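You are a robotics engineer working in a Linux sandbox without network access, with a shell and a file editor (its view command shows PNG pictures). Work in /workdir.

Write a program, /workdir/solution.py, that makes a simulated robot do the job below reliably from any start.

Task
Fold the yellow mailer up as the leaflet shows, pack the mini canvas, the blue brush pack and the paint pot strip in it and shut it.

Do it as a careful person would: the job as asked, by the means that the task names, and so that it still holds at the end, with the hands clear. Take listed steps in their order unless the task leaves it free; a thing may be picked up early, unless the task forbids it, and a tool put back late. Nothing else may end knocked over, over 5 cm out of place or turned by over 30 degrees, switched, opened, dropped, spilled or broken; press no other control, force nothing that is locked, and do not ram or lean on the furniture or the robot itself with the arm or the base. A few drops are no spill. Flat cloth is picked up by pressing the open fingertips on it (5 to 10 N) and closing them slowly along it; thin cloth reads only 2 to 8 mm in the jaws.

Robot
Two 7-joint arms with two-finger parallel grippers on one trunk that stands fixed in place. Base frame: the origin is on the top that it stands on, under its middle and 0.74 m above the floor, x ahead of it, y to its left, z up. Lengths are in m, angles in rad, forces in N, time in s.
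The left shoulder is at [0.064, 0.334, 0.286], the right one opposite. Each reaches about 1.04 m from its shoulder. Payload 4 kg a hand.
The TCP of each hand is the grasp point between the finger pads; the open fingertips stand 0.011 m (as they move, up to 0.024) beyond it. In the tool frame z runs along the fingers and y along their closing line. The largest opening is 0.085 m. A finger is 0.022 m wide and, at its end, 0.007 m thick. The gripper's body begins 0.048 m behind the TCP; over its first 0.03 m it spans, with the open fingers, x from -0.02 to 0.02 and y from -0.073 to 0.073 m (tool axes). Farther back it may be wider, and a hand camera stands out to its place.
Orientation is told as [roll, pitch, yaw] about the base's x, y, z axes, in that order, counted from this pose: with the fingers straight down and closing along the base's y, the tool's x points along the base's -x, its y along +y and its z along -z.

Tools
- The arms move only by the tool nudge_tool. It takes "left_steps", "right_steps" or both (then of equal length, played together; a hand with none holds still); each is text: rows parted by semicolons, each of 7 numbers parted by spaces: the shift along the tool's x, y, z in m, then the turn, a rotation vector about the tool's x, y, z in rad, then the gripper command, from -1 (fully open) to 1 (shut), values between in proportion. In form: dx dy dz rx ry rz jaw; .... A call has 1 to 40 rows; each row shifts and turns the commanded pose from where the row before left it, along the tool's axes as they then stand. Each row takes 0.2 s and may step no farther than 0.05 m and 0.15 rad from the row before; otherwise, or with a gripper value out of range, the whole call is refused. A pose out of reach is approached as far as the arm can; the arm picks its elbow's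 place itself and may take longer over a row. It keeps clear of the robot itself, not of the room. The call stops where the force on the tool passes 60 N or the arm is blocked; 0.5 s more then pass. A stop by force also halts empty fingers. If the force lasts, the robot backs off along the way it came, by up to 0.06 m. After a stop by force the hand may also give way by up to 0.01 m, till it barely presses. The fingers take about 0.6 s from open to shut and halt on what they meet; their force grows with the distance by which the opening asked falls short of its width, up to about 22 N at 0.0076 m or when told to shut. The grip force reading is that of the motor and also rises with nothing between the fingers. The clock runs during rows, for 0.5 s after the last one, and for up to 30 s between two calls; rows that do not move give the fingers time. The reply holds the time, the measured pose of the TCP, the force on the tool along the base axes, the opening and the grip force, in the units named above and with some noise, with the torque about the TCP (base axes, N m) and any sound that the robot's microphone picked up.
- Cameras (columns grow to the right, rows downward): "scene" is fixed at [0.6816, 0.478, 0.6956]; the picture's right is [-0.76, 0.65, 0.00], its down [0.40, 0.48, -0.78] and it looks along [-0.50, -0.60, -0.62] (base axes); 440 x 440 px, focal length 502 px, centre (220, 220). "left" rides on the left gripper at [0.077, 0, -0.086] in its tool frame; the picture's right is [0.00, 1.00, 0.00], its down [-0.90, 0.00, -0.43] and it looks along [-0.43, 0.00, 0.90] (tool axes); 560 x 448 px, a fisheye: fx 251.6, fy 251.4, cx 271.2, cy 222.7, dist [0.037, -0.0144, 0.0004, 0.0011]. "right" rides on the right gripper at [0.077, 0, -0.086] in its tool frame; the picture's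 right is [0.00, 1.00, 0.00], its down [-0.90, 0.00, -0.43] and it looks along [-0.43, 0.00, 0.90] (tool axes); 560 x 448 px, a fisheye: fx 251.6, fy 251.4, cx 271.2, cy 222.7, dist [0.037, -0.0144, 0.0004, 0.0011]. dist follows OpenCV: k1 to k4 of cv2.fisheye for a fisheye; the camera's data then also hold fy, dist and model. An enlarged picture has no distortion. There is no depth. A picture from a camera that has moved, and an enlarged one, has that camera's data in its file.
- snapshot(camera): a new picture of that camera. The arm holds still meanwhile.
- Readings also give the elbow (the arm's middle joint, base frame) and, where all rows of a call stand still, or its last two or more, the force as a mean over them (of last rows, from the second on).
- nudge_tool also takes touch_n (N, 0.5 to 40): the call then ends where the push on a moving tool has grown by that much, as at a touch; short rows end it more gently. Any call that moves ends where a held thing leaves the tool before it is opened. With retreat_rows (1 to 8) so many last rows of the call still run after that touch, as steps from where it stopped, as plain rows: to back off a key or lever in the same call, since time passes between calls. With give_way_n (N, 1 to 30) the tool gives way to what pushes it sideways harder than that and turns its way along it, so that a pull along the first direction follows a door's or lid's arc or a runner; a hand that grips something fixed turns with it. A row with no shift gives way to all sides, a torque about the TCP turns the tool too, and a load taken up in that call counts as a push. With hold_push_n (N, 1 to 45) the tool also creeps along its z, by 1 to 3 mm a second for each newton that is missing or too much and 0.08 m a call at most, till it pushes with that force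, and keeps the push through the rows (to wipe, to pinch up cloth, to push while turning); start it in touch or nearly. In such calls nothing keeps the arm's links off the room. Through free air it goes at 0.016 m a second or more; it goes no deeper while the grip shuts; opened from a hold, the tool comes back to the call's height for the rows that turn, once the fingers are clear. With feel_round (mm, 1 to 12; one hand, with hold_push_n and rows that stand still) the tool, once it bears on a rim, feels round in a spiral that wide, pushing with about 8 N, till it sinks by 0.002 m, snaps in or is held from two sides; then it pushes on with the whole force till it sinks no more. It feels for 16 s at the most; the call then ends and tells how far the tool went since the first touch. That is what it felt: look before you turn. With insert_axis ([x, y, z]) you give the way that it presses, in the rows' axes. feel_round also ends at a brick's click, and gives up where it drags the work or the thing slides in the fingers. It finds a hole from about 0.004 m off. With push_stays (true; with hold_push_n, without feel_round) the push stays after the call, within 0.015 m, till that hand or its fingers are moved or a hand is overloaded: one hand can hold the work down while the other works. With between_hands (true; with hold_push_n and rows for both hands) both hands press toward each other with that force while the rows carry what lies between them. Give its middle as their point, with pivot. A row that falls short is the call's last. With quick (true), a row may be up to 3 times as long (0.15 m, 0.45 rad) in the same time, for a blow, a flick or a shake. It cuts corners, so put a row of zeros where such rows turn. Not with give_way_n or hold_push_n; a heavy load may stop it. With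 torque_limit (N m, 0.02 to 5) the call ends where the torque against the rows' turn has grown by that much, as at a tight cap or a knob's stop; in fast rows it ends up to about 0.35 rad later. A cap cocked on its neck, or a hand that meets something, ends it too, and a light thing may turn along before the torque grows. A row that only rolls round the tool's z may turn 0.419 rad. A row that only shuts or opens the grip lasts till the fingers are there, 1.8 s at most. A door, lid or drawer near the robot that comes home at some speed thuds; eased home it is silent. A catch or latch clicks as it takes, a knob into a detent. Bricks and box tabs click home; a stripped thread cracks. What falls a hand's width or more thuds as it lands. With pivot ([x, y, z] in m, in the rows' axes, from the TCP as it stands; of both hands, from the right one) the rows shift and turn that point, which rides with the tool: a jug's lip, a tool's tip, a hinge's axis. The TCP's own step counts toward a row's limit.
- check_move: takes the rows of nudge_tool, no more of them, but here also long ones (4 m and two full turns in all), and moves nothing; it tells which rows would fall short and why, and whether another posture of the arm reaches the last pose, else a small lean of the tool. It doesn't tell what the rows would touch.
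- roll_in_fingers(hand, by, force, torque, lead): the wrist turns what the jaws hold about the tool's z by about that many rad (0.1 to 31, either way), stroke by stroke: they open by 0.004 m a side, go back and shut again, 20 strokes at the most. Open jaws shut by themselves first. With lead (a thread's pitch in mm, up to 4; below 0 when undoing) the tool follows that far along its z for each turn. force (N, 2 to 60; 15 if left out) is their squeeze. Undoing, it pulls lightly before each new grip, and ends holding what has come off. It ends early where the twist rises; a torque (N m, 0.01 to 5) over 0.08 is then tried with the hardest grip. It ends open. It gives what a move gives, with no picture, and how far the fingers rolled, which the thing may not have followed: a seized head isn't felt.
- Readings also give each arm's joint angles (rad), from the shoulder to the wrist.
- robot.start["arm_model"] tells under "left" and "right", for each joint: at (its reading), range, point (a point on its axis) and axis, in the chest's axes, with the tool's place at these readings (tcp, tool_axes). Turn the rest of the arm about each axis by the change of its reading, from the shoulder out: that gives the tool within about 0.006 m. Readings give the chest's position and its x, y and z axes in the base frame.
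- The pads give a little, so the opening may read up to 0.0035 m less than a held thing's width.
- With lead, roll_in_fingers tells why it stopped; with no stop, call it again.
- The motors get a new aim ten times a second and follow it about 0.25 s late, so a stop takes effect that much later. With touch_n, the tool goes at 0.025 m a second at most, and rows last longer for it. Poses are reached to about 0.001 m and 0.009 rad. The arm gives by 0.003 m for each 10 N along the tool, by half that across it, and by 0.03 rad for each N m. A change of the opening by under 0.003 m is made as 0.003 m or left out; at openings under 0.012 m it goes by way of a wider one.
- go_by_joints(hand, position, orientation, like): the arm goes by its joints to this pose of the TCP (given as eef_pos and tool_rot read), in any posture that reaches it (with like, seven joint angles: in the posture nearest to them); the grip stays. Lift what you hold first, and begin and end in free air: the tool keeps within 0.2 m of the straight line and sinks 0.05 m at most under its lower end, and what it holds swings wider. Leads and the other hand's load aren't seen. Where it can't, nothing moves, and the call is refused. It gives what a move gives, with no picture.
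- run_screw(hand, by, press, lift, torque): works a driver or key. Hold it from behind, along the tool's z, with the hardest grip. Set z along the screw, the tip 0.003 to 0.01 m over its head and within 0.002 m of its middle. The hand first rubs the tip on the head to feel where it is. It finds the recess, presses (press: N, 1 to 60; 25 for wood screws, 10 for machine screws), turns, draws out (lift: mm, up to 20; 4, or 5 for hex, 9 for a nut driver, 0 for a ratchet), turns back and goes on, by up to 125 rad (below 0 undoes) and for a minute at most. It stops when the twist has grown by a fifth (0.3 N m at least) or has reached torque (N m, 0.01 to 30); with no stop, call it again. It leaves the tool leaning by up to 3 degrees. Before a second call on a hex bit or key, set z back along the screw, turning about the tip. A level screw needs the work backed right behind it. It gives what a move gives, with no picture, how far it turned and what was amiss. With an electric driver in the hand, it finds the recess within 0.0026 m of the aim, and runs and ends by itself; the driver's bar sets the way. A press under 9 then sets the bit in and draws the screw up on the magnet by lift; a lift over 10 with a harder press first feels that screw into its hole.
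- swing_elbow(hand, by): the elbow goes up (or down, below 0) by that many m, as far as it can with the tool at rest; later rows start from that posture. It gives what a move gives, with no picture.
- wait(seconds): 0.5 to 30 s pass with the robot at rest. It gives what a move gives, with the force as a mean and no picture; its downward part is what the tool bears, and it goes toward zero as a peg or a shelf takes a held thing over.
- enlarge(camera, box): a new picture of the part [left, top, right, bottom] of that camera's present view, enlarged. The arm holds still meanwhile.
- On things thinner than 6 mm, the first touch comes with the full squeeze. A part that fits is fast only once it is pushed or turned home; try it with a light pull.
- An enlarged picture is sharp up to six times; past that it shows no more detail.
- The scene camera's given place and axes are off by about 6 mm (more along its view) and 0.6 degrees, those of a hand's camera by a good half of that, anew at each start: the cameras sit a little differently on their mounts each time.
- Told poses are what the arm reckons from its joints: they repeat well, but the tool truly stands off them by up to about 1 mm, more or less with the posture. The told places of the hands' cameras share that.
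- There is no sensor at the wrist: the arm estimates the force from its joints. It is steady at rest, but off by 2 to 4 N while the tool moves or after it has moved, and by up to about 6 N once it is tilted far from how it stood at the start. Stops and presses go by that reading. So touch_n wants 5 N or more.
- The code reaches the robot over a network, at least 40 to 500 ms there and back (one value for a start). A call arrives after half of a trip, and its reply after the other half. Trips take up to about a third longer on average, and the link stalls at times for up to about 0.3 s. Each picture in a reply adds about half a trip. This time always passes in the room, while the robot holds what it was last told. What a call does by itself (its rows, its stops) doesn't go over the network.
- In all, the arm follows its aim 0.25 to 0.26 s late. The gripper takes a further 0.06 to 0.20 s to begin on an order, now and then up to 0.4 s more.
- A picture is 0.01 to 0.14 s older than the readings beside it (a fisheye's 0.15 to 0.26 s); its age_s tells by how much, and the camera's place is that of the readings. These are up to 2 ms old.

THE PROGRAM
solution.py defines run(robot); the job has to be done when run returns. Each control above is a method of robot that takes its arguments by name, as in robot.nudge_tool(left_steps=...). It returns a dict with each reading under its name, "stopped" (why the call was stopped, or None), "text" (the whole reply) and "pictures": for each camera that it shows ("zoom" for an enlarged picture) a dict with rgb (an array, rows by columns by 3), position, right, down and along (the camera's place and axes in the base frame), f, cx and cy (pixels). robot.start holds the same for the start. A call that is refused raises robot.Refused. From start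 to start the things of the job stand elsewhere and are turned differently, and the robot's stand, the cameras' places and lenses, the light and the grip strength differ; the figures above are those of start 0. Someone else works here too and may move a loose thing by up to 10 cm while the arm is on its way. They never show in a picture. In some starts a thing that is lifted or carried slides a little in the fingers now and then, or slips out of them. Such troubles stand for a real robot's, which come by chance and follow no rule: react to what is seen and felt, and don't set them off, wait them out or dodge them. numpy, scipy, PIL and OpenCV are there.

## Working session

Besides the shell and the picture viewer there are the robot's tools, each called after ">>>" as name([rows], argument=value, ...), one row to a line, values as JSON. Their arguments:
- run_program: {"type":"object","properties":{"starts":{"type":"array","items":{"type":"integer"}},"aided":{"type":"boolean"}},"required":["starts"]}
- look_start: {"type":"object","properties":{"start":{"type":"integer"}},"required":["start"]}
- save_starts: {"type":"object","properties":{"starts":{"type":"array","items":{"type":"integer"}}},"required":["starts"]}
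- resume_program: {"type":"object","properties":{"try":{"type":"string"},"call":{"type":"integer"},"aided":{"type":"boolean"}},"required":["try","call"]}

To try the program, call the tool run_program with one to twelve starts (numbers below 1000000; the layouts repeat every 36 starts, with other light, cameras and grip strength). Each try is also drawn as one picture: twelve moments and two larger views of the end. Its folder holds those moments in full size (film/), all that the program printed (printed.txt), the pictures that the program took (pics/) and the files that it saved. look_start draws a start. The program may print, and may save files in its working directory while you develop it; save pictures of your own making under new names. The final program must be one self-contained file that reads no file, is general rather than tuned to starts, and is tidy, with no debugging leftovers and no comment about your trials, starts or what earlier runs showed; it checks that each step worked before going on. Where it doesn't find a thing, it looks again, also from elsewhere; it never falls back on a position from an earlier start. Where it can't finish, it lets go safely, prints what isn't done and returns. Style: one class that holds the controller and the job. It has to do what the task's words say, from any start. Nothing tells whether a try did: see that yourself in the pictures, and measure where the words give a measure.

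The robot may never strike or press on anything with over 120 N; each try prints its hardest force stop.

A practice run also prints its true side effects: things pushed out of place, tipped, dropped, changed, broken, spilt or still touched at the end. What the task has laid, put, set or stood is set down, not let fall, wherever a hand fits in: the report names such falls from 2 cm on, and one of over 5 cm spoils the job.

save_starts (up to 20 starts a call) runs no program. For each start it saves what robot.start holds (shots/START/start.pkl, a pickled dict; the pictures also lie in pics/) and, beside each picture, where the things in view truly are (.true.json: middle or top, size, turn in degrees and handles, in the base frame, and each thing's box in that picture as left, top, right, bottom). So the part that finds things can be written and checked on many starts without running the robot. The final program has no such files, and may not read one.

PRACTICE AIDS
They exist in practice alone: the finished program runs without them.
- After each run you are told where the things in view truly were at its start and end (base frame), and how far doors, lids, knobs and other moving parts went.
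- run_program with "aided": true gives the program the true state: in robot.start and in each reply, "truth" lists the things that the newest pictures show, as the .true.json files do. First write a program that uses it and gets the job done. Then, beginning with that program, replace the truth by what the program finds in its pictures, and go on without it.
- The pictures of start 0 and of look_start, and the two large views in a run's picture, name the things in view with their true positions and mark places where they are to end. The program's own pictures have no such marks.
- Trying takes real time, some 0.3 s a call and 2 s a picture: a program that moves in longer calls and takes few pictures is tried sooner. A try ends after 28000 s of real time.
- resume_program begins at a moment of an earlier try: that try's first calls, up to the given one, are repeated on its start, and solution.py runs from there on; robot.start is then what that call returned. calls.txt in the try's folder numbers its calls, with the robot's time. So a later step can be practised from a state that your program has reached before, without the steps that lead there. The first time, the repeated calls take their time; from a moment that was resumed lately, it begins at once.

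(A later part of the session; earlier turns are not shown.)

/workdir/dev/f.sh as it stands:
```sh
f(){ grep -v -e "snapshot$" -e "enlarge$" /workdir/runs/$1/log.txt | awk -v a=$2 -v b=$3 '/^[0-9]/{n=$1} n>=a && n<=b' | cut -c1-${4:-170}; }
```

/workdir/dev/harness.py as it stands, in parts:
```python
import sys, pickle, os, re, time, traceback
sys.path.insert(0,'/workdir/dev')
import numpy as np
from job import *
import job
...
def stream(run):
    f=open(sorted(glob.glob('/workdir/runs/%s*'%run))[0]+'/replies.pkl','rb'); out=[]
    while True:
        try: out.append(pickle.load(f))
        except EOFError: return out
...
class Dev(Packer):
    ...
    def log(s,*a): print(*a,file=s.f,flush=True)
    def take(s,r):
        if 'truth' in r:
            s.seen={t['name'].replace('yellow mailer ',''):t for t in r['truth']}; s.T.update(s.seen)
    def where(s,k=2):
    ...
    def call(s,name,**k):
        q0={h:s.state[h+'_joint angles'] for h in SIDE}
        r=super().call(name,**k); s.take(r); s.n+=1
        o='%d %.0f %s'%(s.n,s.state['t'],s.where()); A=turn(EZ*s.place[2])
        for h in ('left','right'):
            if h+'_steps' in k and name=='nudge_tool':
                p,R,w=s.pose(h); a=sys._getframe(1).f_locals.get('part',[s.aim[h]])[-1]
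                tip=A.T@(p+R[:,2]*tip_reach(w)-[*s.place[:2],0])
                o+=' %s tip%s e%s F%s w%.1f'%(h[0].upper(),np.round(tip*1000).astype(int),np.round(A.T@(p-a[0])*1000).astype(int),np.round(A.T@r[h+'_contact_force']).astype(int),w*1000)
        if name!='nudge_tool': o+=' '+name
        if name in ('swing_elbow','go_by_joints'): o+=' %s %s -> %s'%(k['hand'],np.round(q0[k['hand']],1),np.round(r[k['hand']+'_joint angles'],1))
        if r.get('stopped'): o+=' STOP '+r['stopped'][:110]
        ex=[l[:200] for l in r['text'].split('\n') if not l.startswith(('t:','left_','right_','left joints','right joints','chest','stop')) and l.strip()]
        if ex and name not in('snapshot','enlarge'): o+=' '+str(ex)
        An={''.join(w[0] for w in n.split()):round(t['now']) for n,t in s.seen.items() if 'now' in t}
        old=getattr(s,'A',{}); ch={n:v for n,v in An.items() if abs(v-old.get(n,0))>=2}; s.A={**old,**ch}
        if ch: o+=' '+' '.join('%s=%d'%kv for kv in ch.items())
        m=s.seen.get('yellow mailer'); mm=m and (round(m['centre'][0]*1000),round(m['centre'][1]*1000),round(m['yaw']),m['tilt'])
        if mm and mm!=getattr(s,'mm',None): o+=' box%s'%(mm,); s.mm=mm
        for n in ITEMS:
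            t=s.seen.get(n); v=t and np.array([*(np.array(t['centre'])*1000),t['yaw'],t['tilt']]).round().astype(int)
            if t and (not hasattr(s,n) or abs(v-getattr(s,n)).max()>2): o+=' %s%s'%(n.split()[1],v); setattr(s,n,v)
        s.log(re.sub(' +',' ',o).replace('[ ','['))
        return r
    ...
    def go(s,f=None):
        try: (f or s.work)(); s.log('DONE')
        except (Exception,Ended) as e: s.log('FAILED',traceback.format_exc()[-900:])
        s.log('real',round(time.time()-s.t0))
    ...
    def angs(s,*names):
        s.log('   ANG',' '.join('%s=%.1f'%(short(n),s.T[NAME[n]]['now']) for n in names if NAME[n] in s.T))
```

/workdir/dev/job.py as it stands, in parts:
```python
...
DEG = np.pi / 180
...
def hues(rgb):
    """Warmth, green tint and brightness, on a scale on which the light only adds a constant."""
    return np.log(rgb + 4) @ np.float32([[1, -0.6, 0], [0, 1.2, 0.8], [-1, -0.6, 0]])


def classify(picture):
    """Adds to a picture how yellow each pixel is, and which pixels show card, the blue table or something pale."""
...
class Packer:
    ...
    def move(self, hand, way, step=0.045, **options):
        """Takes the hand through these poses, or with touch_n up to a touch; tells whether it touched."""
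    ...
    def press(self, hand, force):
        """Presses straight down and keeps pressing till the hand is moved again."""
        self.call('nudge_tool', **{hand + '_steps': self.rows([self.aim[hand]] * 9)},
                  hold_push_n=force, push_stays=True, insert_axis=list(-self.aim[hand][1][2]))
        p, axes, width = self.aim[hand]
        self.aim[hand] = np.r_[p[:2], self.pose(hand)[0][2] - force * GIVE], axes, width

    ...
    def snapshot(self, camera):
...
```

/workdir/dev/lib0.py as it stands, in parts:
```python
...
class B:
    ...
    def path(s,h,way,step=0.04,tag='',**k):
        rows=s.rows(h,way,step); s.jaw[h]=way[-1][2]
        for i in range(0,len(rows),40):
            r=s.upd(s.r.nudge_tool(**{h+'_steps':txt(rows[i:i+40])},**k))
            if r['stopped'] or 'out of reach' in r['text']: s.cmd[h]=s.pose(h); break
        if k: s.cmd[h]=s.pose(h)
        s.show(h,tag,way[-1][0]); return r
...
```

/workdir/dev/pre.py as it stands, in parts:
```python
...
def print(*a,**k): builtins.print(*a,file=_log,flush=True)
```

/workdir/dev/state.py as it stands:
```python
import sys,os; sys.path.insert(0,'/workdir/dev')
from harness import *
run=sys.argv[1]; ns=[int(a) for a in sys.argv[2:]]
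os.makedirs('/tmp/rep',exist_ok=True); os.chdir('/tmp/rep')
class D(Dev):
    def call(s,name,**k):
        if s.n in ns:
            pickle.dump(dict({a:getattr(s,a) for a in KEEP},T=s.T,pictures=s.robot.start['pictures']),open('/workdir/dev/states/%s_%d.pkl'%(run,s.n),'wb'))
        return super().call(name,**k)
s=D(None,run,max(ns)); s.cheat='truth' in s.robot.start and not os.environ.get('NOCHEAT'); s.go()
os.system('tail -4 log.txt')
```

```bash
cd /workdir; mkdir -p dev/v47; cp dev/job_047.py dev/v47/job.py
python - <<'P'
s=open('dev/harness.py').read()
s=s.replace("sys.path.insert(0,'/workdir/dev')\nimport numpy","sys.path.insert(0,'/workdir/dev')\nif os.environ.get('JOB'): sys.path.insert(0,'/workdir/dev/'+os.environ['JOB'])\nimport numpy")
open('dev/harness.py','w').write(s)
P
(NOCHEAT=1 JOB=v47 python dev/state.py 047_start43 238 245 > /tmp/s43.txt 2>&1; NOCHEAT=1 JOB=v47 python dev/state.py 047_start44 325 332 > /tmp/s44.txt 2>&1 ) &
sleep 1; . dev/f.sh; f 047_start53 316 400 210; ls runs/047_start43 runs/047_start43/pics | tail -12; cat dev/mont.py
```

```text
316 705 raise_back_wall<fold_tray L tip[101 34 65] e[1 2 4] F[5 5 6] w3.2 bw=63 box(384, -198, 88, 0)
FIT measure<measure<raise_back_wall 278 [1.4 1.6 0.1] bw 58/63 rbe 86/91 riw 16/19 liw 8/11
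FIT measure<measure<raise_back_wall 192 [ 1.1  1.5 -0. ] bw 77/63 rbe 86/91 riw 15/19 liw 7/11
MEASURE back 77 true 63.1 [301, 41775, 37901, 32212, 25099, 17480, 9328, 36, 97, 0, 542, 1939, 4777, 8069]
320 711 raise_back_wall<fold_tray L tip[99 13 49] e[-1 2 4] F[1 2 5] w3.2 bw=87
FIT measure<measure<raise_back_wall 229 [3.  1.3 0.1] rbe 86/91 riw 16/19
MEASURE back 89 true 87.2 [0, 41944, 40066, 35372, 28734, 21087, 13141, 3316, 3207, 2800, 48, 1680, 1728, 1552]
324 716 rise<fold_tray R tip[-30 -4 34] e[-3 1 -186] F[0 1 0] w55.3 STOP stopped in row 2 (right hand): the held thing left the tool; the commanded pose is now the measured one rbe=88 bw=84 low=45 box(389, -201
325 718 rise<fold_tray R tip[-28 -5 220] e[-1 1 0] F[0 -2 -1] w55.3 box(387, -201, 86, 1)
326 719 fold_tray<fold L tip[97 21 51] e[0 -4 8] F[1 0 1] w3.2 bw=86 box(371, -201, 85, 0)
327 723 approach<roll_side R tip[-269 0 232] e[0 0 0] F[0 -2 2] w83.2
FIT approach<roll_side<lock_side 382 [0.7 0.  0.1] riw 15/19
331 728 approach<roll_side R tip[-269 1 58] e[0 1 -1] F[-1 -1 2] w83.2
332 737 roll_side<lock_side R tip[-103 2 25] e[2 2 -2] F[3 0 0] w9.1 liw=111 low=90 lwt=69 lbe=90 lfe=90 rbe=86 row=39 box(371, -203, 85, 0)
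333 738 grip<roll_side R tip[-103 2 25] e[2 2 -2] F[3 0 0] w9.1
334 740 grip<roll_side R tip[-104 1 26] e[1 1 -1] F[2 0 1] w16.7 liw=109 box(371, -203, 85, 1)
335 741 lock_side<fold_tray R tip[-100 1 9] e[1 0 -1] F[0 0 2] w16.7 liw=107 box(370, -202, 84, 0)
336 745 press<lock_side R tip[-100 0 7] e[0 0 -3] F[-2 0 17] w16.3 box(370, -202, 85, 0)
337 748 lock_side<fold_tray R tip[-100 0 7] e[0 0 9] F[-2 1 16] w16.0 liw=109
338 750 press<lock_side R tip[-100 0 6] e[0 0 9] F[-3 1 28] w16.0
339 753 lock_side<fold_tray R tip[-100 -1 6] e[0 -1 13] F[-2 0 24] w16.0
340 756 press<lock_side R tip[-100 -1 6] e[0 -1 12] F[-2 1 30] w16.0
341 759 lock_side<fold_tray R tip[-100 -1 6] e[0 -1 15] F[-1 3 28] w16.0
342 762 press<lock_side R tip[-99 -1 6] e[0 -1 15] F[-2 2 30] w16.0
343 765 lock_side<fold_tray R tip[-100 -1 6] e[0 -1 15] F[-2 2 30] w16.0
344 768 grip<lock_side R tip[-100 -1 16] e[0 -1 17] F[-1 -1 2] w70.9 liw=91 lwt=61
345 770 rise<approach R tip[-99 0 228] e[1 0 4] F[-1 -1 0] w70.9 box(369, -203, 84, 0)
346 773 approach<roll_side R tip[-270 -1 232] e[-1 -1 0] F[2 -2 1] w83.6
347 775 raise_elbow<approach swing_elbow right [-0.5 0.6 0.6 1.7 -0.6 1.7 1.3] -> [-0.6 0.5 0.5 1.7 -0.6 1.7 1.2] ['right hand out of reach, approached as far as the arm can: row 1']
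FIT approach<roll_side<lock_side 418 [ 1.9 -0.6  0.2] fw 79/83 riw 15/19 low 51/90 lwt 4/61 liw 10/91
351 780 approach<roll_side R tip[-269 0 58] e[0 0 0] F[0 0 2] w83.6 lwt=39 low=51
352 788 roll_side<lock_side R tip[-103 1 26] e[2 1 0] F[2 1 -1] w9.7 liw=115 low=90 lwt=65 box(371, -204, 85, 1)
353 790 grip<roll_side R tip[-103 0 26] e[2 0 0] F[2 1 -1] w9.7 box(372, -204, 85, 1)
354 792 grip<roll_side R tip[-104 0 28] e[1 0 1] F[1 0 0] w16.7 liw=112 box(371, -204, 85, 1)
355 793 lock_side<fold_tray R tip[-99 0 10] e[1 0 0] F[0 -2 1] w16.3 liw=109 box(370, -203, 84, 0)
356 796 press<lock_side R tip[-99 -1 6] e[1 -1 -4] F[0 2 19] w16.7 liw=102 lwt=72
357 799 lock_side<fold_tray R tip[-99 -1 6] e[1 -1 9] F[1 1 18] w16.0 liw=105
358 802 press<lock_side R tip[-99 -1 6] e[1 -1 9] F[0 2 24] w16.0
359 804 lock_side<fold_tray R tip[-99 -1 6] e[1 -1 13] F[1 1 25] w16.3
360 807 press<lock_side R tip[-99 -1 6] e[1 -1 12] F[0 3 30] w16.3
361 810 lock_side<fold_tray R tip[-99 -1 6] e[1 -1 15] F[-1 2 30] w16.0
362 812 press<lock_side R tip[-99 -1 6] e[1 -1 15] F[-1 2 30] w16.0
363 816 lock_side<fold_tray R tip[-99 -1 6] e[1 -1 15] F[-2 2 30] w16.0 lwt=70
364 818 grip<lock_side R tip[-99 -1 16] e[1 -1 17] F[0 0 4] w70.9 liw=89 lwt=62
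FAILED Traceback (most recent call last):
  File "/workdir/dev/job.py", line 1196, in work
    step()
    ~~~~^^
  File "/workdir/dev/job.py", line 1180, in fold
    self.fold_tray()
    ~~~~~~~~~~~~~~^^
  File "/workdir/dev/job.py", line 785, in fold_tray
    self.lock_side(-1)
    ~~~~~~~~~~~~~~^^^^
  File "/workdir/dev/job.py", line 743, in lock_side
    raise RuntimeError('the tabs of a side wall did not click home')
RuntimeError: the tabs of a side wall did not click home

365 820 grip<let_go L tip[102 16 50] e[-1 1 -1] F[-2 0 -1] w22.8
366 822 rise<let_go L tip[103 17 296] e[0 1 -1] F[-1 0 -1] w22.8 fw=84 bw=83
367 824 grip<let_go R tip[-99 -1 21] e[0 0 0] F[0 -1 4] w85.0 liw=84 lwt=60
368 826 rise<let_go R tip[-96 0 297] e[3 1 -12] F[0 0 -1] w85.0 liw=64 lwt=36 low=51 lbe=85 box(349, -209, 83, 41)
PRINT Not done: folding the mailer, packing the three things, shutting it (the tabs of a side wall did not click home).
DONE
real 1330
284_left.json
284_left.png
285_right.json
285_right.png
286_zoom.json
286_zoom.png
288_left.json
288_left.png
289_right.json
289_right.png
290_zoom.json
290_zoom.png
import sys
from PIL import Image, ImageDraw
def mont(fs,out,cols=3,w=None):
    ims=[Image.open(f).convert('RGB') for f in fs]
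    if w: ims=[i.resize((w,int(i.height*w/i.width)),Image.LANCZOS) for i in ims]
    W=max(i.width for i in ims);H=max(i.height for i in ims)
    M=Image.new('RGB',(W*min(cols,len(ims)),H*((len(ims)+cols-1)//cols)))
    for k,(i,f) in enumerate(zip(ims,fs)):
        ImageDraw.Draw(i).text((3,3),f.split('/')[-1],fill=(255,0,0))
        M.paste(i,((k%cols)*W,(k//cols)*H))
    M.save(out)
if __name__=='__main__':
    mont(sys.argv[3:],'/tmp/m.png',int(sys.argv[1]),int(sys.argv[2]) or None)
```

```bash
cd /workdir; for r in 37 44 48 60 69; do echo == $r; grep -v -e "snapshot$" -e "enlarge$" runs/047_start$r/log.txt | grep -A16 -m1 "rise<fold_tray R tip\[-[23]" | cut -c1-190 | grep -v "^FIT"; done; ls runs/047_start53/film runs/047_start53/pics | tail -22
```

```text
== 37
83 176 rise<fold_tray R tip[-23 -88 176] e[-1 -1 0] F[-2 1 2] w0.0
MEASURE front 85 true 86.9 [0, 3031, 2805, 2451, 2000, 1455, 1021, 710, 286, 11, 0, 168, 593, 1553]
87 178 rise<hover R tip[-23 -88 296] e[0 0 0] F[0 0 0] w0.0 box(333, -141, 81, 0)
88 180 hover<withdraw R tip[-289 -95 309] e[0 0 0] F[-1 -1 0] w85.0
89 183 rise<hover L tip[1 42 310] e[1 1 1] F[2 0 1] w85.0
90 191 hover<withdraw L tip[278 -8 308] e[-1 -1 -1] F[1 -1 0] w85.0
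91 193 hover<withdraw L tip[303 -2 309] e[-1 -2 0] F[1 1 0] w85.0
92 195 unwind<hover go_by_joints left [0.9 0.1 0.5 1.7 -0.1 1.3 -0.4] -> [0.5 0.1 -0. 1.7 0. 1.3 -0.5]
93 200 approach<slide R tip[0 -64 176] e[0 0 -1] F[-1 0 0] w40.5
97 203 approach<slide R tip[1 -64 35] e[0 1 0] F[-1 -1 -1] w40.5
98 204 pinch<slide R tip[0 -64 35] e[0 1 0] F[-1 0 0] w2.7 fw=90 box(332, -141, 81, 0)
99 206 slide<fold_tray R tip[12 -73 34] e[0 0 -1] F[-2 2 0] w2.7 box(341, -141, 90, 0)
100 207 slide<fold_tray R tip[1 -65 37] e[1 0 0] F[0 0 -1] w40.1 fw=87 box(342, -140, 90, 0)
101 209 rise<slide R tip[0 -64 178] e[0 0 1] F[1 -1 1] w40.1
== 44
95 245 rise<fold_tray R tip[-20 -87 177] e[2 1 1] F[1 3 -2] w0.0
MEASURE front 85 true 86.4 [0, 7588, 7179, 6563, 5751, 4952, 4243, 2545, 711, 330, 48, 84, 571, 1617]
99 249 rise<hover R tip[-21 -88 295] e[-1 -1 -1] F[-1 2 -2] w0.0
100 252 hover<withdraw R tip[-299 10 309] e[1 0 1] F[0 1 -2] w85.0
101 255 rise<hover L tip[1 42 308] e[0 0 -1] F[0 0 -1] w85.0
102 264 hover<withdraw L tip[275 -10 307] e[0 0 -1] F[-1 0 -2] w85.0
103 265 hover<withdraw L tip[300 -4 307] e[0 0 -2] F[1 -1 0] w85.0
104 268 approach<hold_floor L tip[34 39 188] e[-1 1 0] F[2 -1 0] w85.0
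108 273 approach<hold_floor L tip[36 39 8] e[1 1 0] F[-1 -2 1] w85.0
109 275 press<hold_floor L tip[35 38 2] e[0 0 -6] F[6 4 20] w85.0
110 282 approach<fold_front_ear R tip[-143 -75 180] e[0 1 1] F[-1 2 1] w50.4
114 286 approach<fold_front_ear R tip[-142 -76 46] e[1 0 -1] F[-1 2 0] w50.4
115 288 pinch<fold_front_ear R tip[-142 -75 46] e[1 0 0] F[1 3 1] w3.2 box(383, -149, 92, 0)
116 290 fold_front_ear<fold_tray R tip[-142 -75 47] e[0 0 0] F[0 2 1] w3.2
== 48
103 202 rise<fold_tray R tip[-22 -88 178] e[0 0 2] F[-1 -2 -1] w0.0
MEASURE front 87 true 86.8 [0, 5097, 4583, 4035, 3602, 3297, 2974, 2159, 1138, 251, 126, 554, 1040, 2059]
107 205 rise<hover R tip[-22 -87 296] e[0 1 0] F[0 -1 -1] w0.0
108 208 hover<withdraw R tip[-261 -153 309] e[0 -1 1] F[1 -1 2] w85.0
109 210 rise<hover L tip[2 42 311] e[1 0 2] F[-1 3 2] w84.7
110 219 hover<withdraw L tip[262 62 308] e[0 0 -1] F[-1 2 0] w84.7
111 220 hover<withdraw L tip[293 78 308] e[0 0 -1] F[-1 2 1] w84.7
112 226 approach<slide R tip[0 -64 178] e[0 1 0] F[1 -2 0] w40.9
116 229 approach<slide R tip[0 -64 35] e[0 1 0] F[-1 0 0] w40.5
117 231 pinch<slide R tip[0 -65 35] e[0 0 0] F[-1 0 0] w2.9 fw=90 box(340, -142, 67, 0)
118 233 slide<fold_tray R tip[28 -62 35] e[0 0 0] F[-1 -1 0] w2.9 box(343, -140, 90, 0)
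119 234 slide<fold_tray R tip[0 -64 36] e[0 0 0] F[-2 0 -1] w40.1 fw=87 box(342, -140, 90, 0)
120 235 rise<slide R tip[0 -64 178] e[0 0 0] F[0 0 0] w40.1
124 238 rise<hover R tip[0 -64 297] e[0 0 0] F[-1 -1 -1] w40.1
== 60
146 275 rise<fold_tray R tip[-22 -88 177] e[0 0 1] F[-1 -1 0] w0.0
MEASURE front 85 true 86.4 [25, 4731, 4406, 4000, 3564, 3231, 2930, 1963, 889, 246, 0, 222, 712, 1523]
150 276 rise<hover R tip[-22 -88 296] e[0 -1 0] F[-1 0 -1] w0.0
151 279 hover<withdraw R tip[-279 -107 309] e[1 1 0] F[0 1 0] w85.0
152 282 rise<hover L tip[0 42 308] e[0 0 -1] F[-1 0 -1] w85.0
153 290 hover<withdraw L tip[251 91 308] e[1 1 -1] F[-1 0 0] w85.0
154 292 hover<withdraw L tip[280 109 307] e[0 1 -2] F[-1 -1 0] w85.0
155 298 approach<slide R tip[0 -64 176] e[0 0 -1] F[-1 1 0] w40.5
159 300 approach<slide R tip[0 -65 36] e[-1 -1 1] F[1 1 0] w40.5
160 302 pinch<slide R tip[0 -66 35] e[0 -1 0] F[-1 1 0] w2.8 fw=90 box(381, -143, 69, 0)
161 303 slide<fold_tray R tip[25 -60 35] e[0 -1 0] F[-2 -1 0] w3.2 box(381, -142, 90, 0)
162 304 slide<fold_tray R tip[0 -66 37] e[0 -1 0] F[-1 0 0] w40.0 fw=86 box(381, -141, 90, 0)
163 306 rise<slide R tip[0 -64 179] e[0 0 1] F[-1 0 0] w40.0
167 308 rise<hover R tip[0 -64 297] e[0 0 0] F[0 0 0] w40.0
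== 69
140 314 rise<fold_tray R tip[-22 -88 177] e[0 0 1] F[1 0 -2] w0.0
MEASURE front 84 true 86.3 [0, 18498, 17865, 16260, 13718, 10436, 6484, 2202, 876, 141, 285, 1096, 2177, 3829]
144 317 rise<hover R tip[-22 -88 296] e[0 0 0] F[3 0 0] w0.0
145 320 hover<withdraw R tip[-300 0 308] e[0 1 -1] F[3 -1 0] w84.7
146 323 rise<hover L tip[1 43 228] e[-1 1 -6] F[1 1 0] w85.0
147 328 hover<withdraw L tip[300 1 308] e[1 -1 -1] F[0 0 -1] w85.0
148 331 approach<hold_floor L tip[35 39 187] e[0 1 -2] F[0 1 0] w85.0
152 336 approach<hold_floor L tip[34 38 9] e[-1 0 1] F[0 0 -1] w85.0
153 338 press<hold_floor L tip[33 39 2] e[-2 1 -6] F[5 3 20] w85.0 box(381, -277, 90, 0)
154 344 approach<fold_front_ear R tip[-143 -78 179] e[0 -2 0] F[-1 1 1] w50.2
155 345 raise_elbow<approach swing_elbow right [-0.6 0.5 -0.6 1.7 0.3 1.1 1.7] -> [-0.5 0.4 -0.4 1.7 0.2 1.1 1.8] ['right hand out of reach, approached as far as the arm can: row 1']
159 349 approach<fold_front_ear R tip[-141 -76 46] e[1 1 0] F[4 0 -1] w50.2
160 351 pinch<fold_front_ear R tip[-142 -76 46] e[0 0 0] F[3 -1 -2] w3.0
161 352 fold_front_ear<fold_tray R tip[-142 -77 46] e[0 0 0] F[2 0 -2] w3.0
363_right.json
363_right.png
364_zoom.json
364_zoom.png
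366_left.json
366_left.png
367_right.json
367_right.png
368_zoom.json
368_zoom.png
374_left.json
374_left.png
375_right.json
375_right.png
376_zoom.json
376_zoom.png
395_left.json
395_left.png
396_right.json
396_right.png
397_zoom.json
397_zoom.png
```

```bash
cd /workdir; python dev/mont.py 3 520 runs/047_start43/pics/284_left.png runs/047_start43/pics/285_right.png runs/047_start43/pics/286_zoom.png runs/047_start43/pics/288_left.png runs/047_start43/pics/289_right.png runs/047_start43/pics/290_zoom.png
```

```text
(no output)
```

View /tmp/m.png

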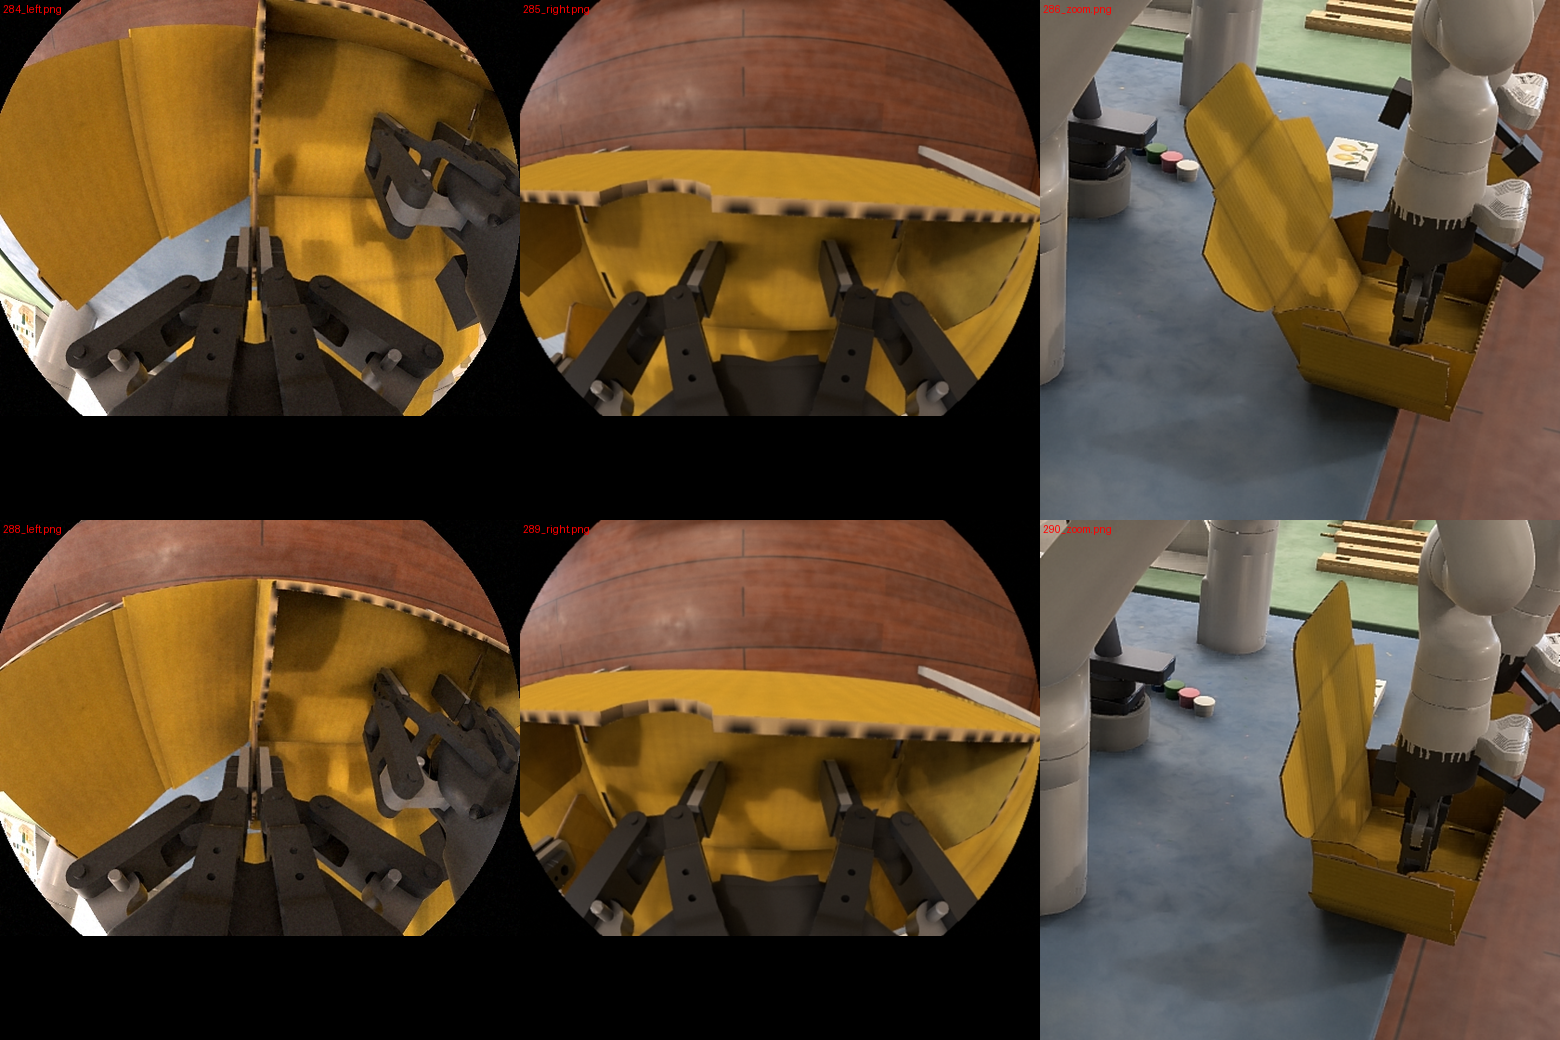

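```bash
cd /workdir; cat > dev/cls.py <<'P'
import sys; sys.path.insert(0,'/workdir/dev')
from job import *
from PIL import Image
ims=[]
for f in sys.argv[1:]:
    rgb=np.array(Image.open(f).convert('RGB')); p=classify({'rgb':rgb})
    o=rgb.copy(); o[p['table']>0]=(0,160,255); o[p['card']>0]=(255,255,0); o[p['pale']>0]=(255,0,255)
    ims.append(cv2.resize(np.vstack([rgb,o]),(480,int(480*2*rgb.shape[0]/rgb.shape[1]))))
H=max(i.shape[0] for i in ims)
Image.fromarray(np.hstack([np.pad(i,((0,H-i.shape[0]),(0,0),(0,0))) for i in ims])).save('/tmp/m.png')
P
python dev/cls.py runs/047_start43/pics/284_left.png runs/047_start43/pics/286_zoom.png runs/047_start43/pics/290_zoom.png
python - <<'P'
import sys; sys.path.insert(0,'/workdir/dev')
from job import *
from PIL import Image
rgb=np.array(Image.open('/workdir/runs/047_start43/pics/286_zoom.png').convert('RGB')); print(rgb.shape)
b=cv2.GaussianBlur(np.float32(rgb),(0,0),3); h=hues(b); k=rgb.shape[0]/520
for x,y in ((120,300),(200,320),(250,370),(280,420),(330,430),(250,110),(100,480),(300,200),(200,200),(480,400)): print(x,y,b[int(y*k),int(x*k)].round(),h[int(y*k),int(x*k)].round(2))
P
for r in 37 44 48 60 69; do echo == $r; grep -v -e "snapshot$" -e "enlarge$" runs/047_start$r/log.txt | grep -B3 -A10 -m1 "approach<roll_side R" | cut -c1-190 | grep -v "^FIT"; done
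```

```text
(440, 440, 3)
120 300 [ 96. 102. 108.] [-0.11 -0.    3.73]
200 320 [86. 91. 97.] [-0.12 -0.01  3.64]
250 370 [60. 61. 62.] [-0.04  0.    3.34]
280 420 [36. 39. 39.] [-0.08  0.03  3.  ]
330 430 [31. 32. 32.] [-0.04  0.03  2.88]
250 110 [149. 160. 175.] [-0.16 -0.01  4.08]
100 480 [ 99. 108. 117.] [-0.16  0.    3.77]
300 200 [128. 137. 148.] [-0.14  0.    3.96]
200 200 [137. 101.  31.] [1.39 0.49 3.73]
480 400 [122.  87.  75.] [ 0.46 -0.11  3.61]
== 37
232 415 rise<fold_tray R tip[-26 2 69] e[0 0 -150] F[-2 -1 0] w54.4 STOP stopped in row 3 (right hand): the held thing left the tool; the commanded pose is now the measured one rbe=88 bw=82 
233 417 rise<fold_tray R tip[-26 2 220] e[0 0 0] F[-1 -1 0] w54.4
234 418 fold_tray<fold L tip[99 23 49] e[0 -5 7] F[2 -3 4] w2.7 bw=84 box(349, -145, 83, 0)
235 423 approach<roll_side R tip[-269 0 232] e[0 0 1] F[0 -1 0] w83.3
239 426 approach<roll_side R tip[-270 1 58] e[0 1 -1] F[0 0 1] w83.3
240 434 roll_side<lock_side R tip[-103 2 25] e[2 2 -2] F[3 2 -1] w9.2 liw=110 low=90 lwt=70 box(348, -148, 84, 0)
241 435 grip<roll_side R tip[-103 2 25] e[2 2 -2] F[3 2 -1] w9.2
242 437 grip<roll_side R tip[-103 2 25] e[2 1 -2] F[-3 0 0] w16.0 liw=108 box(344, -147, 82, 0)
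243 438 lock_side<fold_tray R tip[-100 2 9] e[0 1 -1] F[-3 0 -1] w16.3
244 440 press<lock_side R tip[-99 0 7] e[1 0 -3] F[-2 0 16] w16.3 box(345, -147, 82, 0)
245 443 lock_side<fold_tray R tip[-100 0 5] e[0 0 7] F[-2 -1 18] w16.3 ['heard: click, click'] liw=94 lwt=86 box(345, -146, 82, 0)
246 446 press<lock_side R tip[-99 0 5] e[1 0 7] F[-3 0 26] w16.3 liw=91 lwt=89
247 448 press<lock_side R tip[-99 0 5] e[1 0 12] F[-4 0 26] w16.3
== 44
230 516 rise<fold_tray R tip[-26 -3 58] e[0 0 -162] F[-2 3 0] w54.8 STOP stopped in row 2 (right hand): the held thing left the tool; the commanded pose is now the measured one rbe=89 box(39
231 518 rise<fold_tray R tip[-27 -3 220] e[-1 0 0] F[1 2 -3] w54.8 box(395, -154, 88, 0)
232 519 fold_tray<fold L tip[99 22 50] e[-1 -6 7] F[1 -3 4] w2.9 row=44 box(382, -154, 89, 0)
233 523 approach<roll_side R tip[-270 1 232] e[0 1 0] F[0 1 0] w82.8 box(382, -153, 89, 0)
237 528 approach<roll_side R tip[-269 1 58] e[0 1 -1] F[0 3 0] w82.8
238 537 roll_side<lock_side R tip[-103 2 25] e[2 2 -1] F[4 1 -2] w9.2 liw=124 low=90 lwt=55 box(382, -156, 89, 1)
239 538 grip<roll_side R tip[-103 2 25] e[2 2 -1] F[2 1 -2] w9.2 liw=122 lwt=58
240 539 grip<roll_side R tip[-103 2 27] e[2 2 0] F[1 2 -2] w16.3 lwt=55
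241 541 lock_side<fold_tray R tip[-99 2 10] e[1 2 0] F[-1 1 0] w16.8 lwt=51 box(380, -155, 88, 0)
242 543 press<lock_side R tip[-99 1 7] e[1 1 -3] F[1 5 19] w16.8 liw=106 lwt=68 box(380, -155, 89, 0)
243 546 lock_side<fold_tray R tip[-99 1 5] e[1 1 8] F[-5 4 18] w16.3 ['heard: click, click'] liw=99 lwt=80 box(381, -154, 89, 0)
244 549 press<lock_side R tip[-99 0 5] e[1 1 7] F[-4 6 25] w16.3 liw=93 lwt=87
245 551 press<lock_side R tip[-99 0 4] e[1 0 12] F[-4 6 28] w16.3 liw=90 lwt=90
== 48
256 469 rise<fold_tray R tip[-20 -2 207] e[3 1 -12] F[0 0 -2] w54.7 row=44 box(349, -148, 85, 2)
257 470 fold_tray<fold L tip[99 24 48] e[-1 -3 5] F[2 0 2] w2.9 rbe=88 bw=86 box(335, -147, 85, 0)
258 471 rise<approach R tip[-20 -12 220] e[0 0 0] F[-1 -2 -1] w54.7
259 476 approach<roll_side R tip[-269 0 232] e[0 0 0] F[-1 -1 0] w83.6
263 479 approach<roll_side R tip[-270 0 58] e[0 0 -1] F[-1 -1 1] w83.6
264 488 roll_side<lock_side R tip[-103 1 26] e[2 1 0] F[7 0 1] w9.1 liw=110 low=90 lwt=70 rbe=86 box(336, -151, 85, 0)
265 489 grip<roll_side R tip[-103 1 26] e[2 1 -1] F[8 0 1] w9.1
266 491 grip<roll_side R tip[-103 1 26] e[2 1 -1] F[0 0 0] w16.0 liw=105 lwt=74 box(331, -149, 83, 0)
267 492 lock_side<fold_tray R tip[-101 0 9] e[-1 0 -1] F[-1 -1 2] w16.0
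268 494 press<lock_side R tip[-100 0 5] e[0 0 -5] F[1 1 18] w16.0 ['heard: click, click'] liw=92 lwt=88
269 497 press<lock_side R tip[-100 -1 5] e[0 -1 8] F[0 2 26] w16.0 liw=88 lwt=92
270 498 grip<fold_tray L tip[104 17 47] e[0 -2 4] F[1 3 1] w30.0
271 499 rise<fold_tray L tip[104 18 222] e[0 -1 5] F[0 1 3] w30.0
== 60
296 513 rise<fold_tray R tip[-28 -4 30] e[-3 3 -190] F[-1 0 0] w54.7 STOP stopped in row 2 (right hand): the held thing left the tool; the commanded pose is now the measured one rbe=88 bw=85
297 514 rise<fold_tray R tip[-25 -7 221] e[0 -1 1] F[0 0 0] w55.2 box(386, -154, 86, 2)
298 516 fold_tray<fold L tip[100 20 49] e[0 -3 6] F[0 -1 1] w2.8 row=44 bw=88 box(372, -153, 86, 0)
299 520 approach<roll_side R tip[-270 1 233] e[0 1 1] F[-3 -1 0] w83.3
303 523 approach<roll_side R tip[-269 -1 58] e[0 -1 -1] F[-4 -1 0] w82.8
304 532 roll_side<lock_side R tip[-103 1 26] e[2 1 -1] F[4 0 0] w9.7 liw=123 low=90 lwt=56 rbe=86 box(374, -157, 86, 1)
305 532 grip<roll_side R tip[-103 1 26] e[2 1 -1] F[4 0 -1] w9.2 liw=121 lwt=58
306 533 grip<roll_side R tip[-104 0 26] e[1 1 -1] F[1 1 -2] w16.8 box(374, -155, 87, 1)
307 534 lock_side<fold_tray R tip[-99 0 9] e[1 0 -1] F[1 0 2] w16.8 lwt=53 box(372, -154, 86, 0)
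308 537 press<lock_side R tip[-98 0 7] e[2 0 -3] F[-1 1 18] w16.3 liw=105 lwt=70
309 540 lock_side<fold_tray R tip[-98 0 5] e[2 0 8] F[0 3 17] w16.3 ['heard: click, click'] liw=99 lwt=81
310 542 press<lock_side R tip[-98 0 5] e[2 0 7] F[0 4 25] w16.3 liw=94 lwt=86
311 544 press<lock_side R tip[-98 -1 5] e[2 0 12] F[0 4 28] w16.3 liw=91 lwt=89
== 69
273 567 rise<fold_tray R tip[-26 0 31] e[-2 0 -189] F[2 0 -1] w55.5 STOP stopped in row 2 (right hand): the held thing left the tool; the commanded pose is now the measured one rbe=89 row=44
274 568 rise<fold_tray R tip[-24 0 220] e[0 0 0] F[2 0 1] w55.5 rbe=87 box(391, -203, 84, 0)
275 570 fold_tray<fold L tip[97 22 51] e[-3 -4 9] F[-1 -2 2] w2.7 box(376, -203, 83, 0)
276 574 approach<roll_side R tip[-269 0 232] e[0 0 1] F[1 -1 0] w83.6 box(375, -203, 83, 0)
280 578 approach<roll_side R tip[-270 1 58] e[0 1 -1] F[1 0 2] w83.6
281 587 roll_side<lock_side R tip[-104 2 25] e[2 2 -2] F[8 1 0] w9.1 liw=123 low=90 lwt=57 lbe=90 rbe=85 box(374, -207, 83, 1)
282 588 grip<roll_side R tip[-104 2 25] e[2 2 -2] F[8 0 0] w9.1
283 590 grip<roll_side R tip[-103 3 25] e[3 3 -2] F[4 0 1] w16.0 liw=121 lwt=55 box(373, -206, 83, 1)
284 592 lock_side<fold_tray R tip[-100 1 9] e[0 1 -1] F[4 1 2] w16.0 lwt=52 box(372, -205, 82, 0)
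285 594 press<lock_side R tip[-99 1 6] e[1 1 -4] F[4 3 20] w16.0 liw=104 lwt=71
286 597 lock_side<fold_tray R tip[-100 0 5] e[0 0 8] F[0 2 18] w16.0 ['heard: click, click'] liw=97 lwt=83 box(371, -205, 82, 0)
287 600 press<lock_side R tip[-99 0 5] e[1 0 8] F[1 4 27] w16.0 liw=92 lwt=88
288 602 press<lock_side R tip[-100 0 5] e[1 0 12] F[0 4 27] w16.0 liw=90 lwt=90
```

View /tmp/m.png

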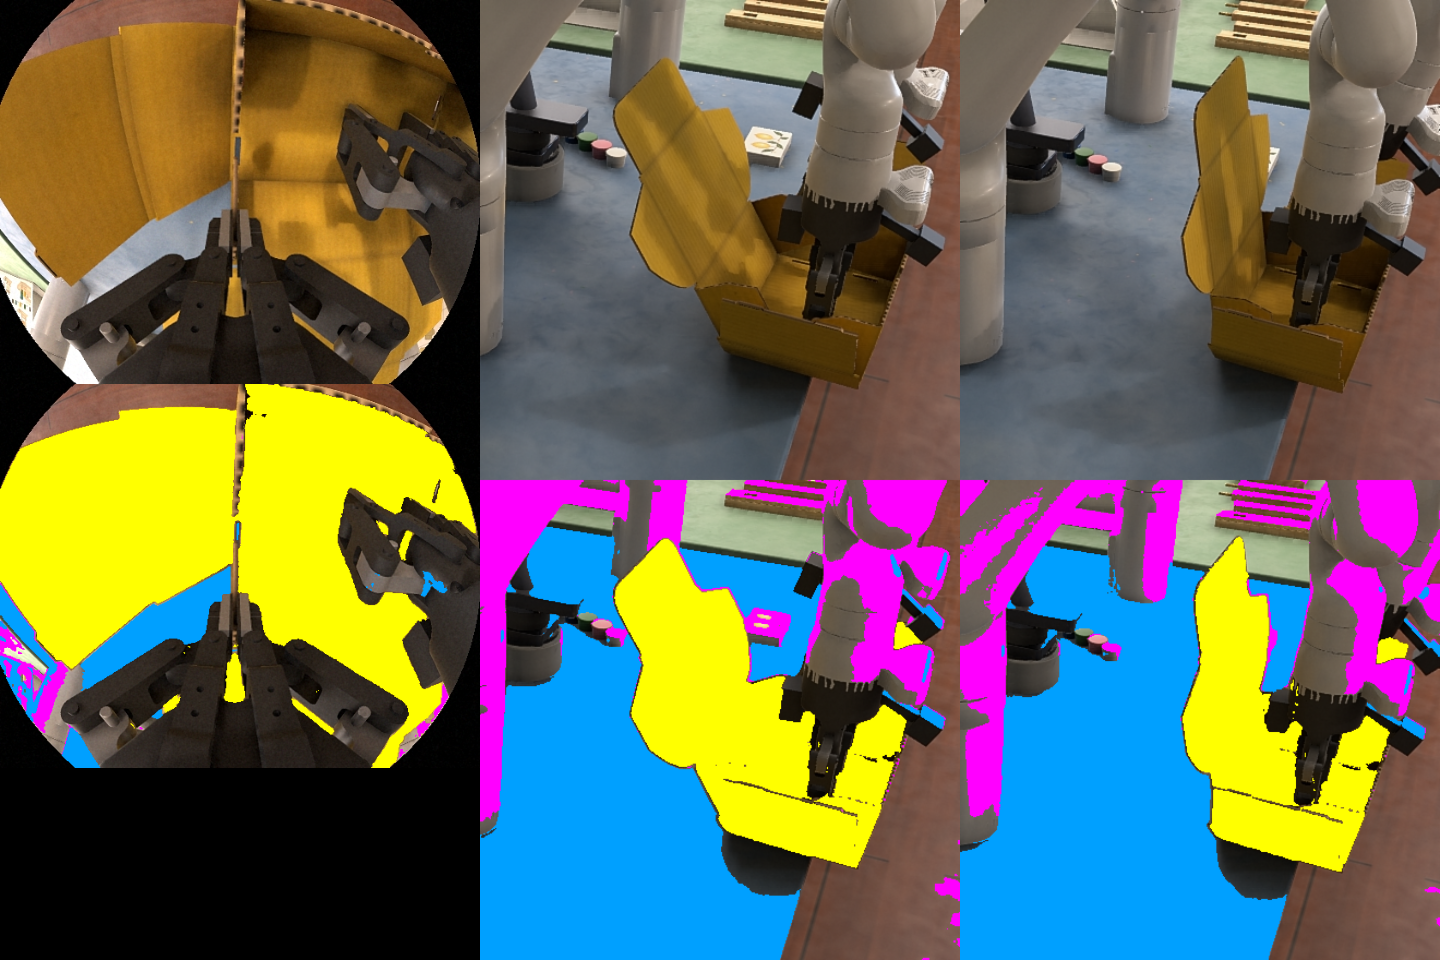

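```bash
cd /workdir; cat > dev/tr.py <<'P'
import sys; sys.path.insert(0,'/workdir/dev')
from harness import *
run,a,b=sys.argv[1],int(sys.argv[2]),int(sys.argv[3]); keys=sys.argv[4].split(',')
S=stream(run)
for i in range(a,b+1):
    nm,r=S[i][:2]
    if nm!='nudge_tool': continue
    An={''.join(w[0] for w in t['name'].replace('yellow mailer ','').split()):t['now'] for t in r.get('truth',[]) if 'now' in t}
    print(i,' '.join('%s=%.1f'%(k,An[k]) for k in keys if k in An),'gL %.1f gR %.1f wR %.1f'%(r['left_grip_force'],r['right_grip_force'],r['right_gripper_width']*1000))
P
for x in "53 331 340" "37 239 247" "44 237 245" "48 263 269" "69 280 288"; do set -- $x; echo == $1; python dev/tr.py 047_start$1 $2 $3 fw,bw,lfe,lbe,low,lwt,liw; done; cat /tmp/s43.txt /tmp/s44.txt
```

```text
== 53
331 fw=81.7 bw=85.6 lwt=3.2 liw=11.1 gL 17.9 gR 0.1 wR 83.2
332 lfe=89.6 lbe=89.6 low=90.0 lwt=69.0 liw=111.0 gL 18.6 gR 17.2 wR 9.1
333 lfe=89.6 lbe=89.6 low=90.0 lwt=69.0 liw=111.0 gL 18.1 gR 17.2 wR 9.1
334 lfe=89.6 lbe=89.6 low=89.8 lwt=68.7 liw=108.6 gL 18.4 gR 0.7 wR 16.7
335 lfe=89.5 lbe=89.5 low=89.6 lwt=67.5 liw=106.6 gL 17.9 gR 0.2 wR 16.7
336 lfe=90.2 lbe=89.7 low=90.1 lwt=69.6 liw=108.3 gL 17.8 gR 0.2 wR 16.3
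337 lfe=89.8 lbe=89.8 low=89.9 lwt=69.5 liw=109.2 gL 18.0 gR 0.1 wR 16.0
338 lfe=89.6 lbe=89.6 low=89.9 lwt=69.8 liw=108.9 gL 17.7 gR 0.0 wR 16.0
339 lfe=89.9 lbe=89.9 low=90.2 lwt=69.3 liw=109.5 gL 17.9 gR 0.0 wR 16.0
340 lfe=89.7 lbe=89.9 low=90.1 lwt=69.5 liw=109.3 gL 18.4 gR 0.0 wR 16.0
== 37
239 fw=84.4 bw=83.9 lwt=1.5 liw=12.0 gL 33.1 gR 0.1 wR 83.3
240 lfe=89.6 lbe=89.6 low=89.9 lwt=70.4 liw=109.7 gL 32.6 gR 37.8 wR 9.2
241 lfe=89.6 lbe=89.6 low=89.9 lwt=70.4 liw=109.7 gL 32.9 gR 37.9 wR 9.2
242 lfe=89.6 lbe=89.6 low=89.9 lwt=70.8 liw=108.4 gL 32.7 gR 0.1 wR 16.0
243 lfe=89.6 lbe=89.6 low=89.9 lwt=69.4 liw=109.4 gL 32.3 gR 0.5 wR 16.3
244 lfe=89.6 lbe=89.6 low=89.9 lwt=69.7 liw=109.2 gL 32.9 gR 0.8 wR 16.3
245 lfe=90.6 lbe=90.4 low=90.4 lwt=85.7 liw=93.8 gL 32.7 gR 0.1 wR 16.3
246 lfe=90.5 lbe=90.4 low=90.4 lwt=89.0 liw=90.9 gL 32.4 gR 0.0 wR 16.3
247 lfe=90.5 lbe=90.4 low=90.4 lwt=89.6 liw=90.3 gL 32.9 gR 0.1 wR 16.3
== 44
237 fw=84.4 bw=86.0 lwt=2.3 liw=18.6 gL 26.7 gR 0.0 wR 82.8
238 lfe=90.0 lbe=90.0 low=90.4 lwt=55.1 liw=124.2 gL 26.4 gR 30.0 wR 9.2
239 lfe=90.0 lbe=89.9 low=90.4 lwt=57.8 liw=121.8 gL 26.9 gR 29.6 wR 9.2
240 lfe=89.9 lbe=90.0 low=90.3 lwt=55.0 liw=120.9 gL 26.9 gR 1.0 wR 16.3
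241 lfe=89.9 lbe=89.9 low=90.3 lwt=50.7 liw=122.5 gL 26.8 gR 1.0 wR 16.8
242 lfe=89.5 lbe=89.5 low=89.6 lwt=67.8 liw=106.1 gL 26.8 gR 2.7 wR 16.8
243 lfe=90.8 lbe=90.8 low=90.4 lwt=80.4 liw=99.3 gL 27.3 gR 0.0 wR 16.3
244 lfe=90.0 lbe=90.0 low=90.3 lwt=87.1 liw=93.2 gL 26.8 gR 0.2 wR 16.3
245 lfe=90.0 lbe=90.0 low=90.3 lwt=90.1 liw=90.3 gL 26.8 gR 0.2 wR 16.3
== 48
263 fw=86.8 bw=86.2 lwt=0.9 liw=12.9 gL 27.1 gR 0.1 wR 83.6
264 lfe=89.6 lbe=89.6 low=90.0 lwt=70.1 liw=110.0 gL 27.2 gR 31.8 wR 9.1
265 lfe=89.6 lbe=89.6 low=90.0 lwt=70.1 liw=109.9 gL 26.8 gR 32.0 wR 9.1
266 lfe=89.6 lbe=89.6 low=89.8 lwt=74.5 liw=104.8 gL 26.7 gR 0.1 wR 16.0
267 lfe=89.6 lbe=89.6 low=89.8 lwt=74.9 liw=104.4 gL 26.6 gR 0.1 wR 16.0
268 lfe=89.6 lbe=89.5 low=89.6 lwt=87.5 liw=92.0 gL 27.3 gR 0.0 wR 16.0
269 lfe=89.6 lbe=89.6 low=89.8 lwt=91.9 liw=88.5 gL 26.8 gR 0.0 wR 16.0
== 69
280 fw=86.4 bw=85.2 lwt=2.0 liw=16.8 gL 35.7 gR 0.1 wR 83.6
281 lfe=89.9 lbe=89.9 low=90.4 lwt=56.7 liw=122.8 gL 36.5 gR 37.0 wR 9.1
282 lfe=89.9 lbe=89.9 low=90.4 lwt=57.9 liw=121.6 gL 36.8 gR 36.5 wR 9.1
283 lfe=90.0 lbe=90.0 low=90.3 lwt=54.7 liw=121.1 gL 36.7 gR 0.4 wR 16.0
284 lfe=90.0 lbe=89.9 low=90.3 lwt=52.4 liw=122.2 gL 37.0 gR 0.7 wR 16.0
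285 lfe=89.5 lbe=89.5 low=89.6 lwt=70.9 liw=104.2 gL 36.5 gR 0.5 wR 16.0
286 lfe=90.2 lbe=90.2 low=90.3 lwt=82.8 liw=97.4 gL 36.4 gR 0.0 wR 16.0
287 lfe=90.0 lbe=90.0 low=90.3 lwt=88.4 liw=92.0 gL 36.6 gR 0.1 wR 16.0
288 lfe=90.0 lbe=90.0 low=90.3 lwt=90.2 liw=90.2 gL 36.6 gR 0.0 wR 16.0
                    ^^^^^^^^^^^^^
harness.Ended

real 48
```

```bash
cd /workdir; cat > solution.py <<'P'
import sys; sys.path.insert(0,'/workdir/dev')
from harness import *
def run(robot):
    s=Dev(robot); s.place=np.array([0.370,-0.202,84.5*DEG])
    def show(t):
        s.log('   ',t,'clicks',s.clicks); s.angs(('outer',-1),('top',-1),('inner',-1),'front','back')
    def f():
        h='right'
        for light,hard in ((8,20),(5,30),(12,30)):
            s.press(h,light); show('press %d'%light)
            p,axes,_=s.aim[h]
            s.move(h,[(p,axes,0)]*4,hold_push_n=light); show('shut')
            s.move(h,[(p,axes,0.016)]*4,hold_push_n=light); show('open')
            s.press(h,hard); show('press %d'%hard)
            if s.clicks: break
        s.snapshot('scene'); s.snapshot('left'); show('end')
    s.go(f)
P
```

```text
(no output)
```

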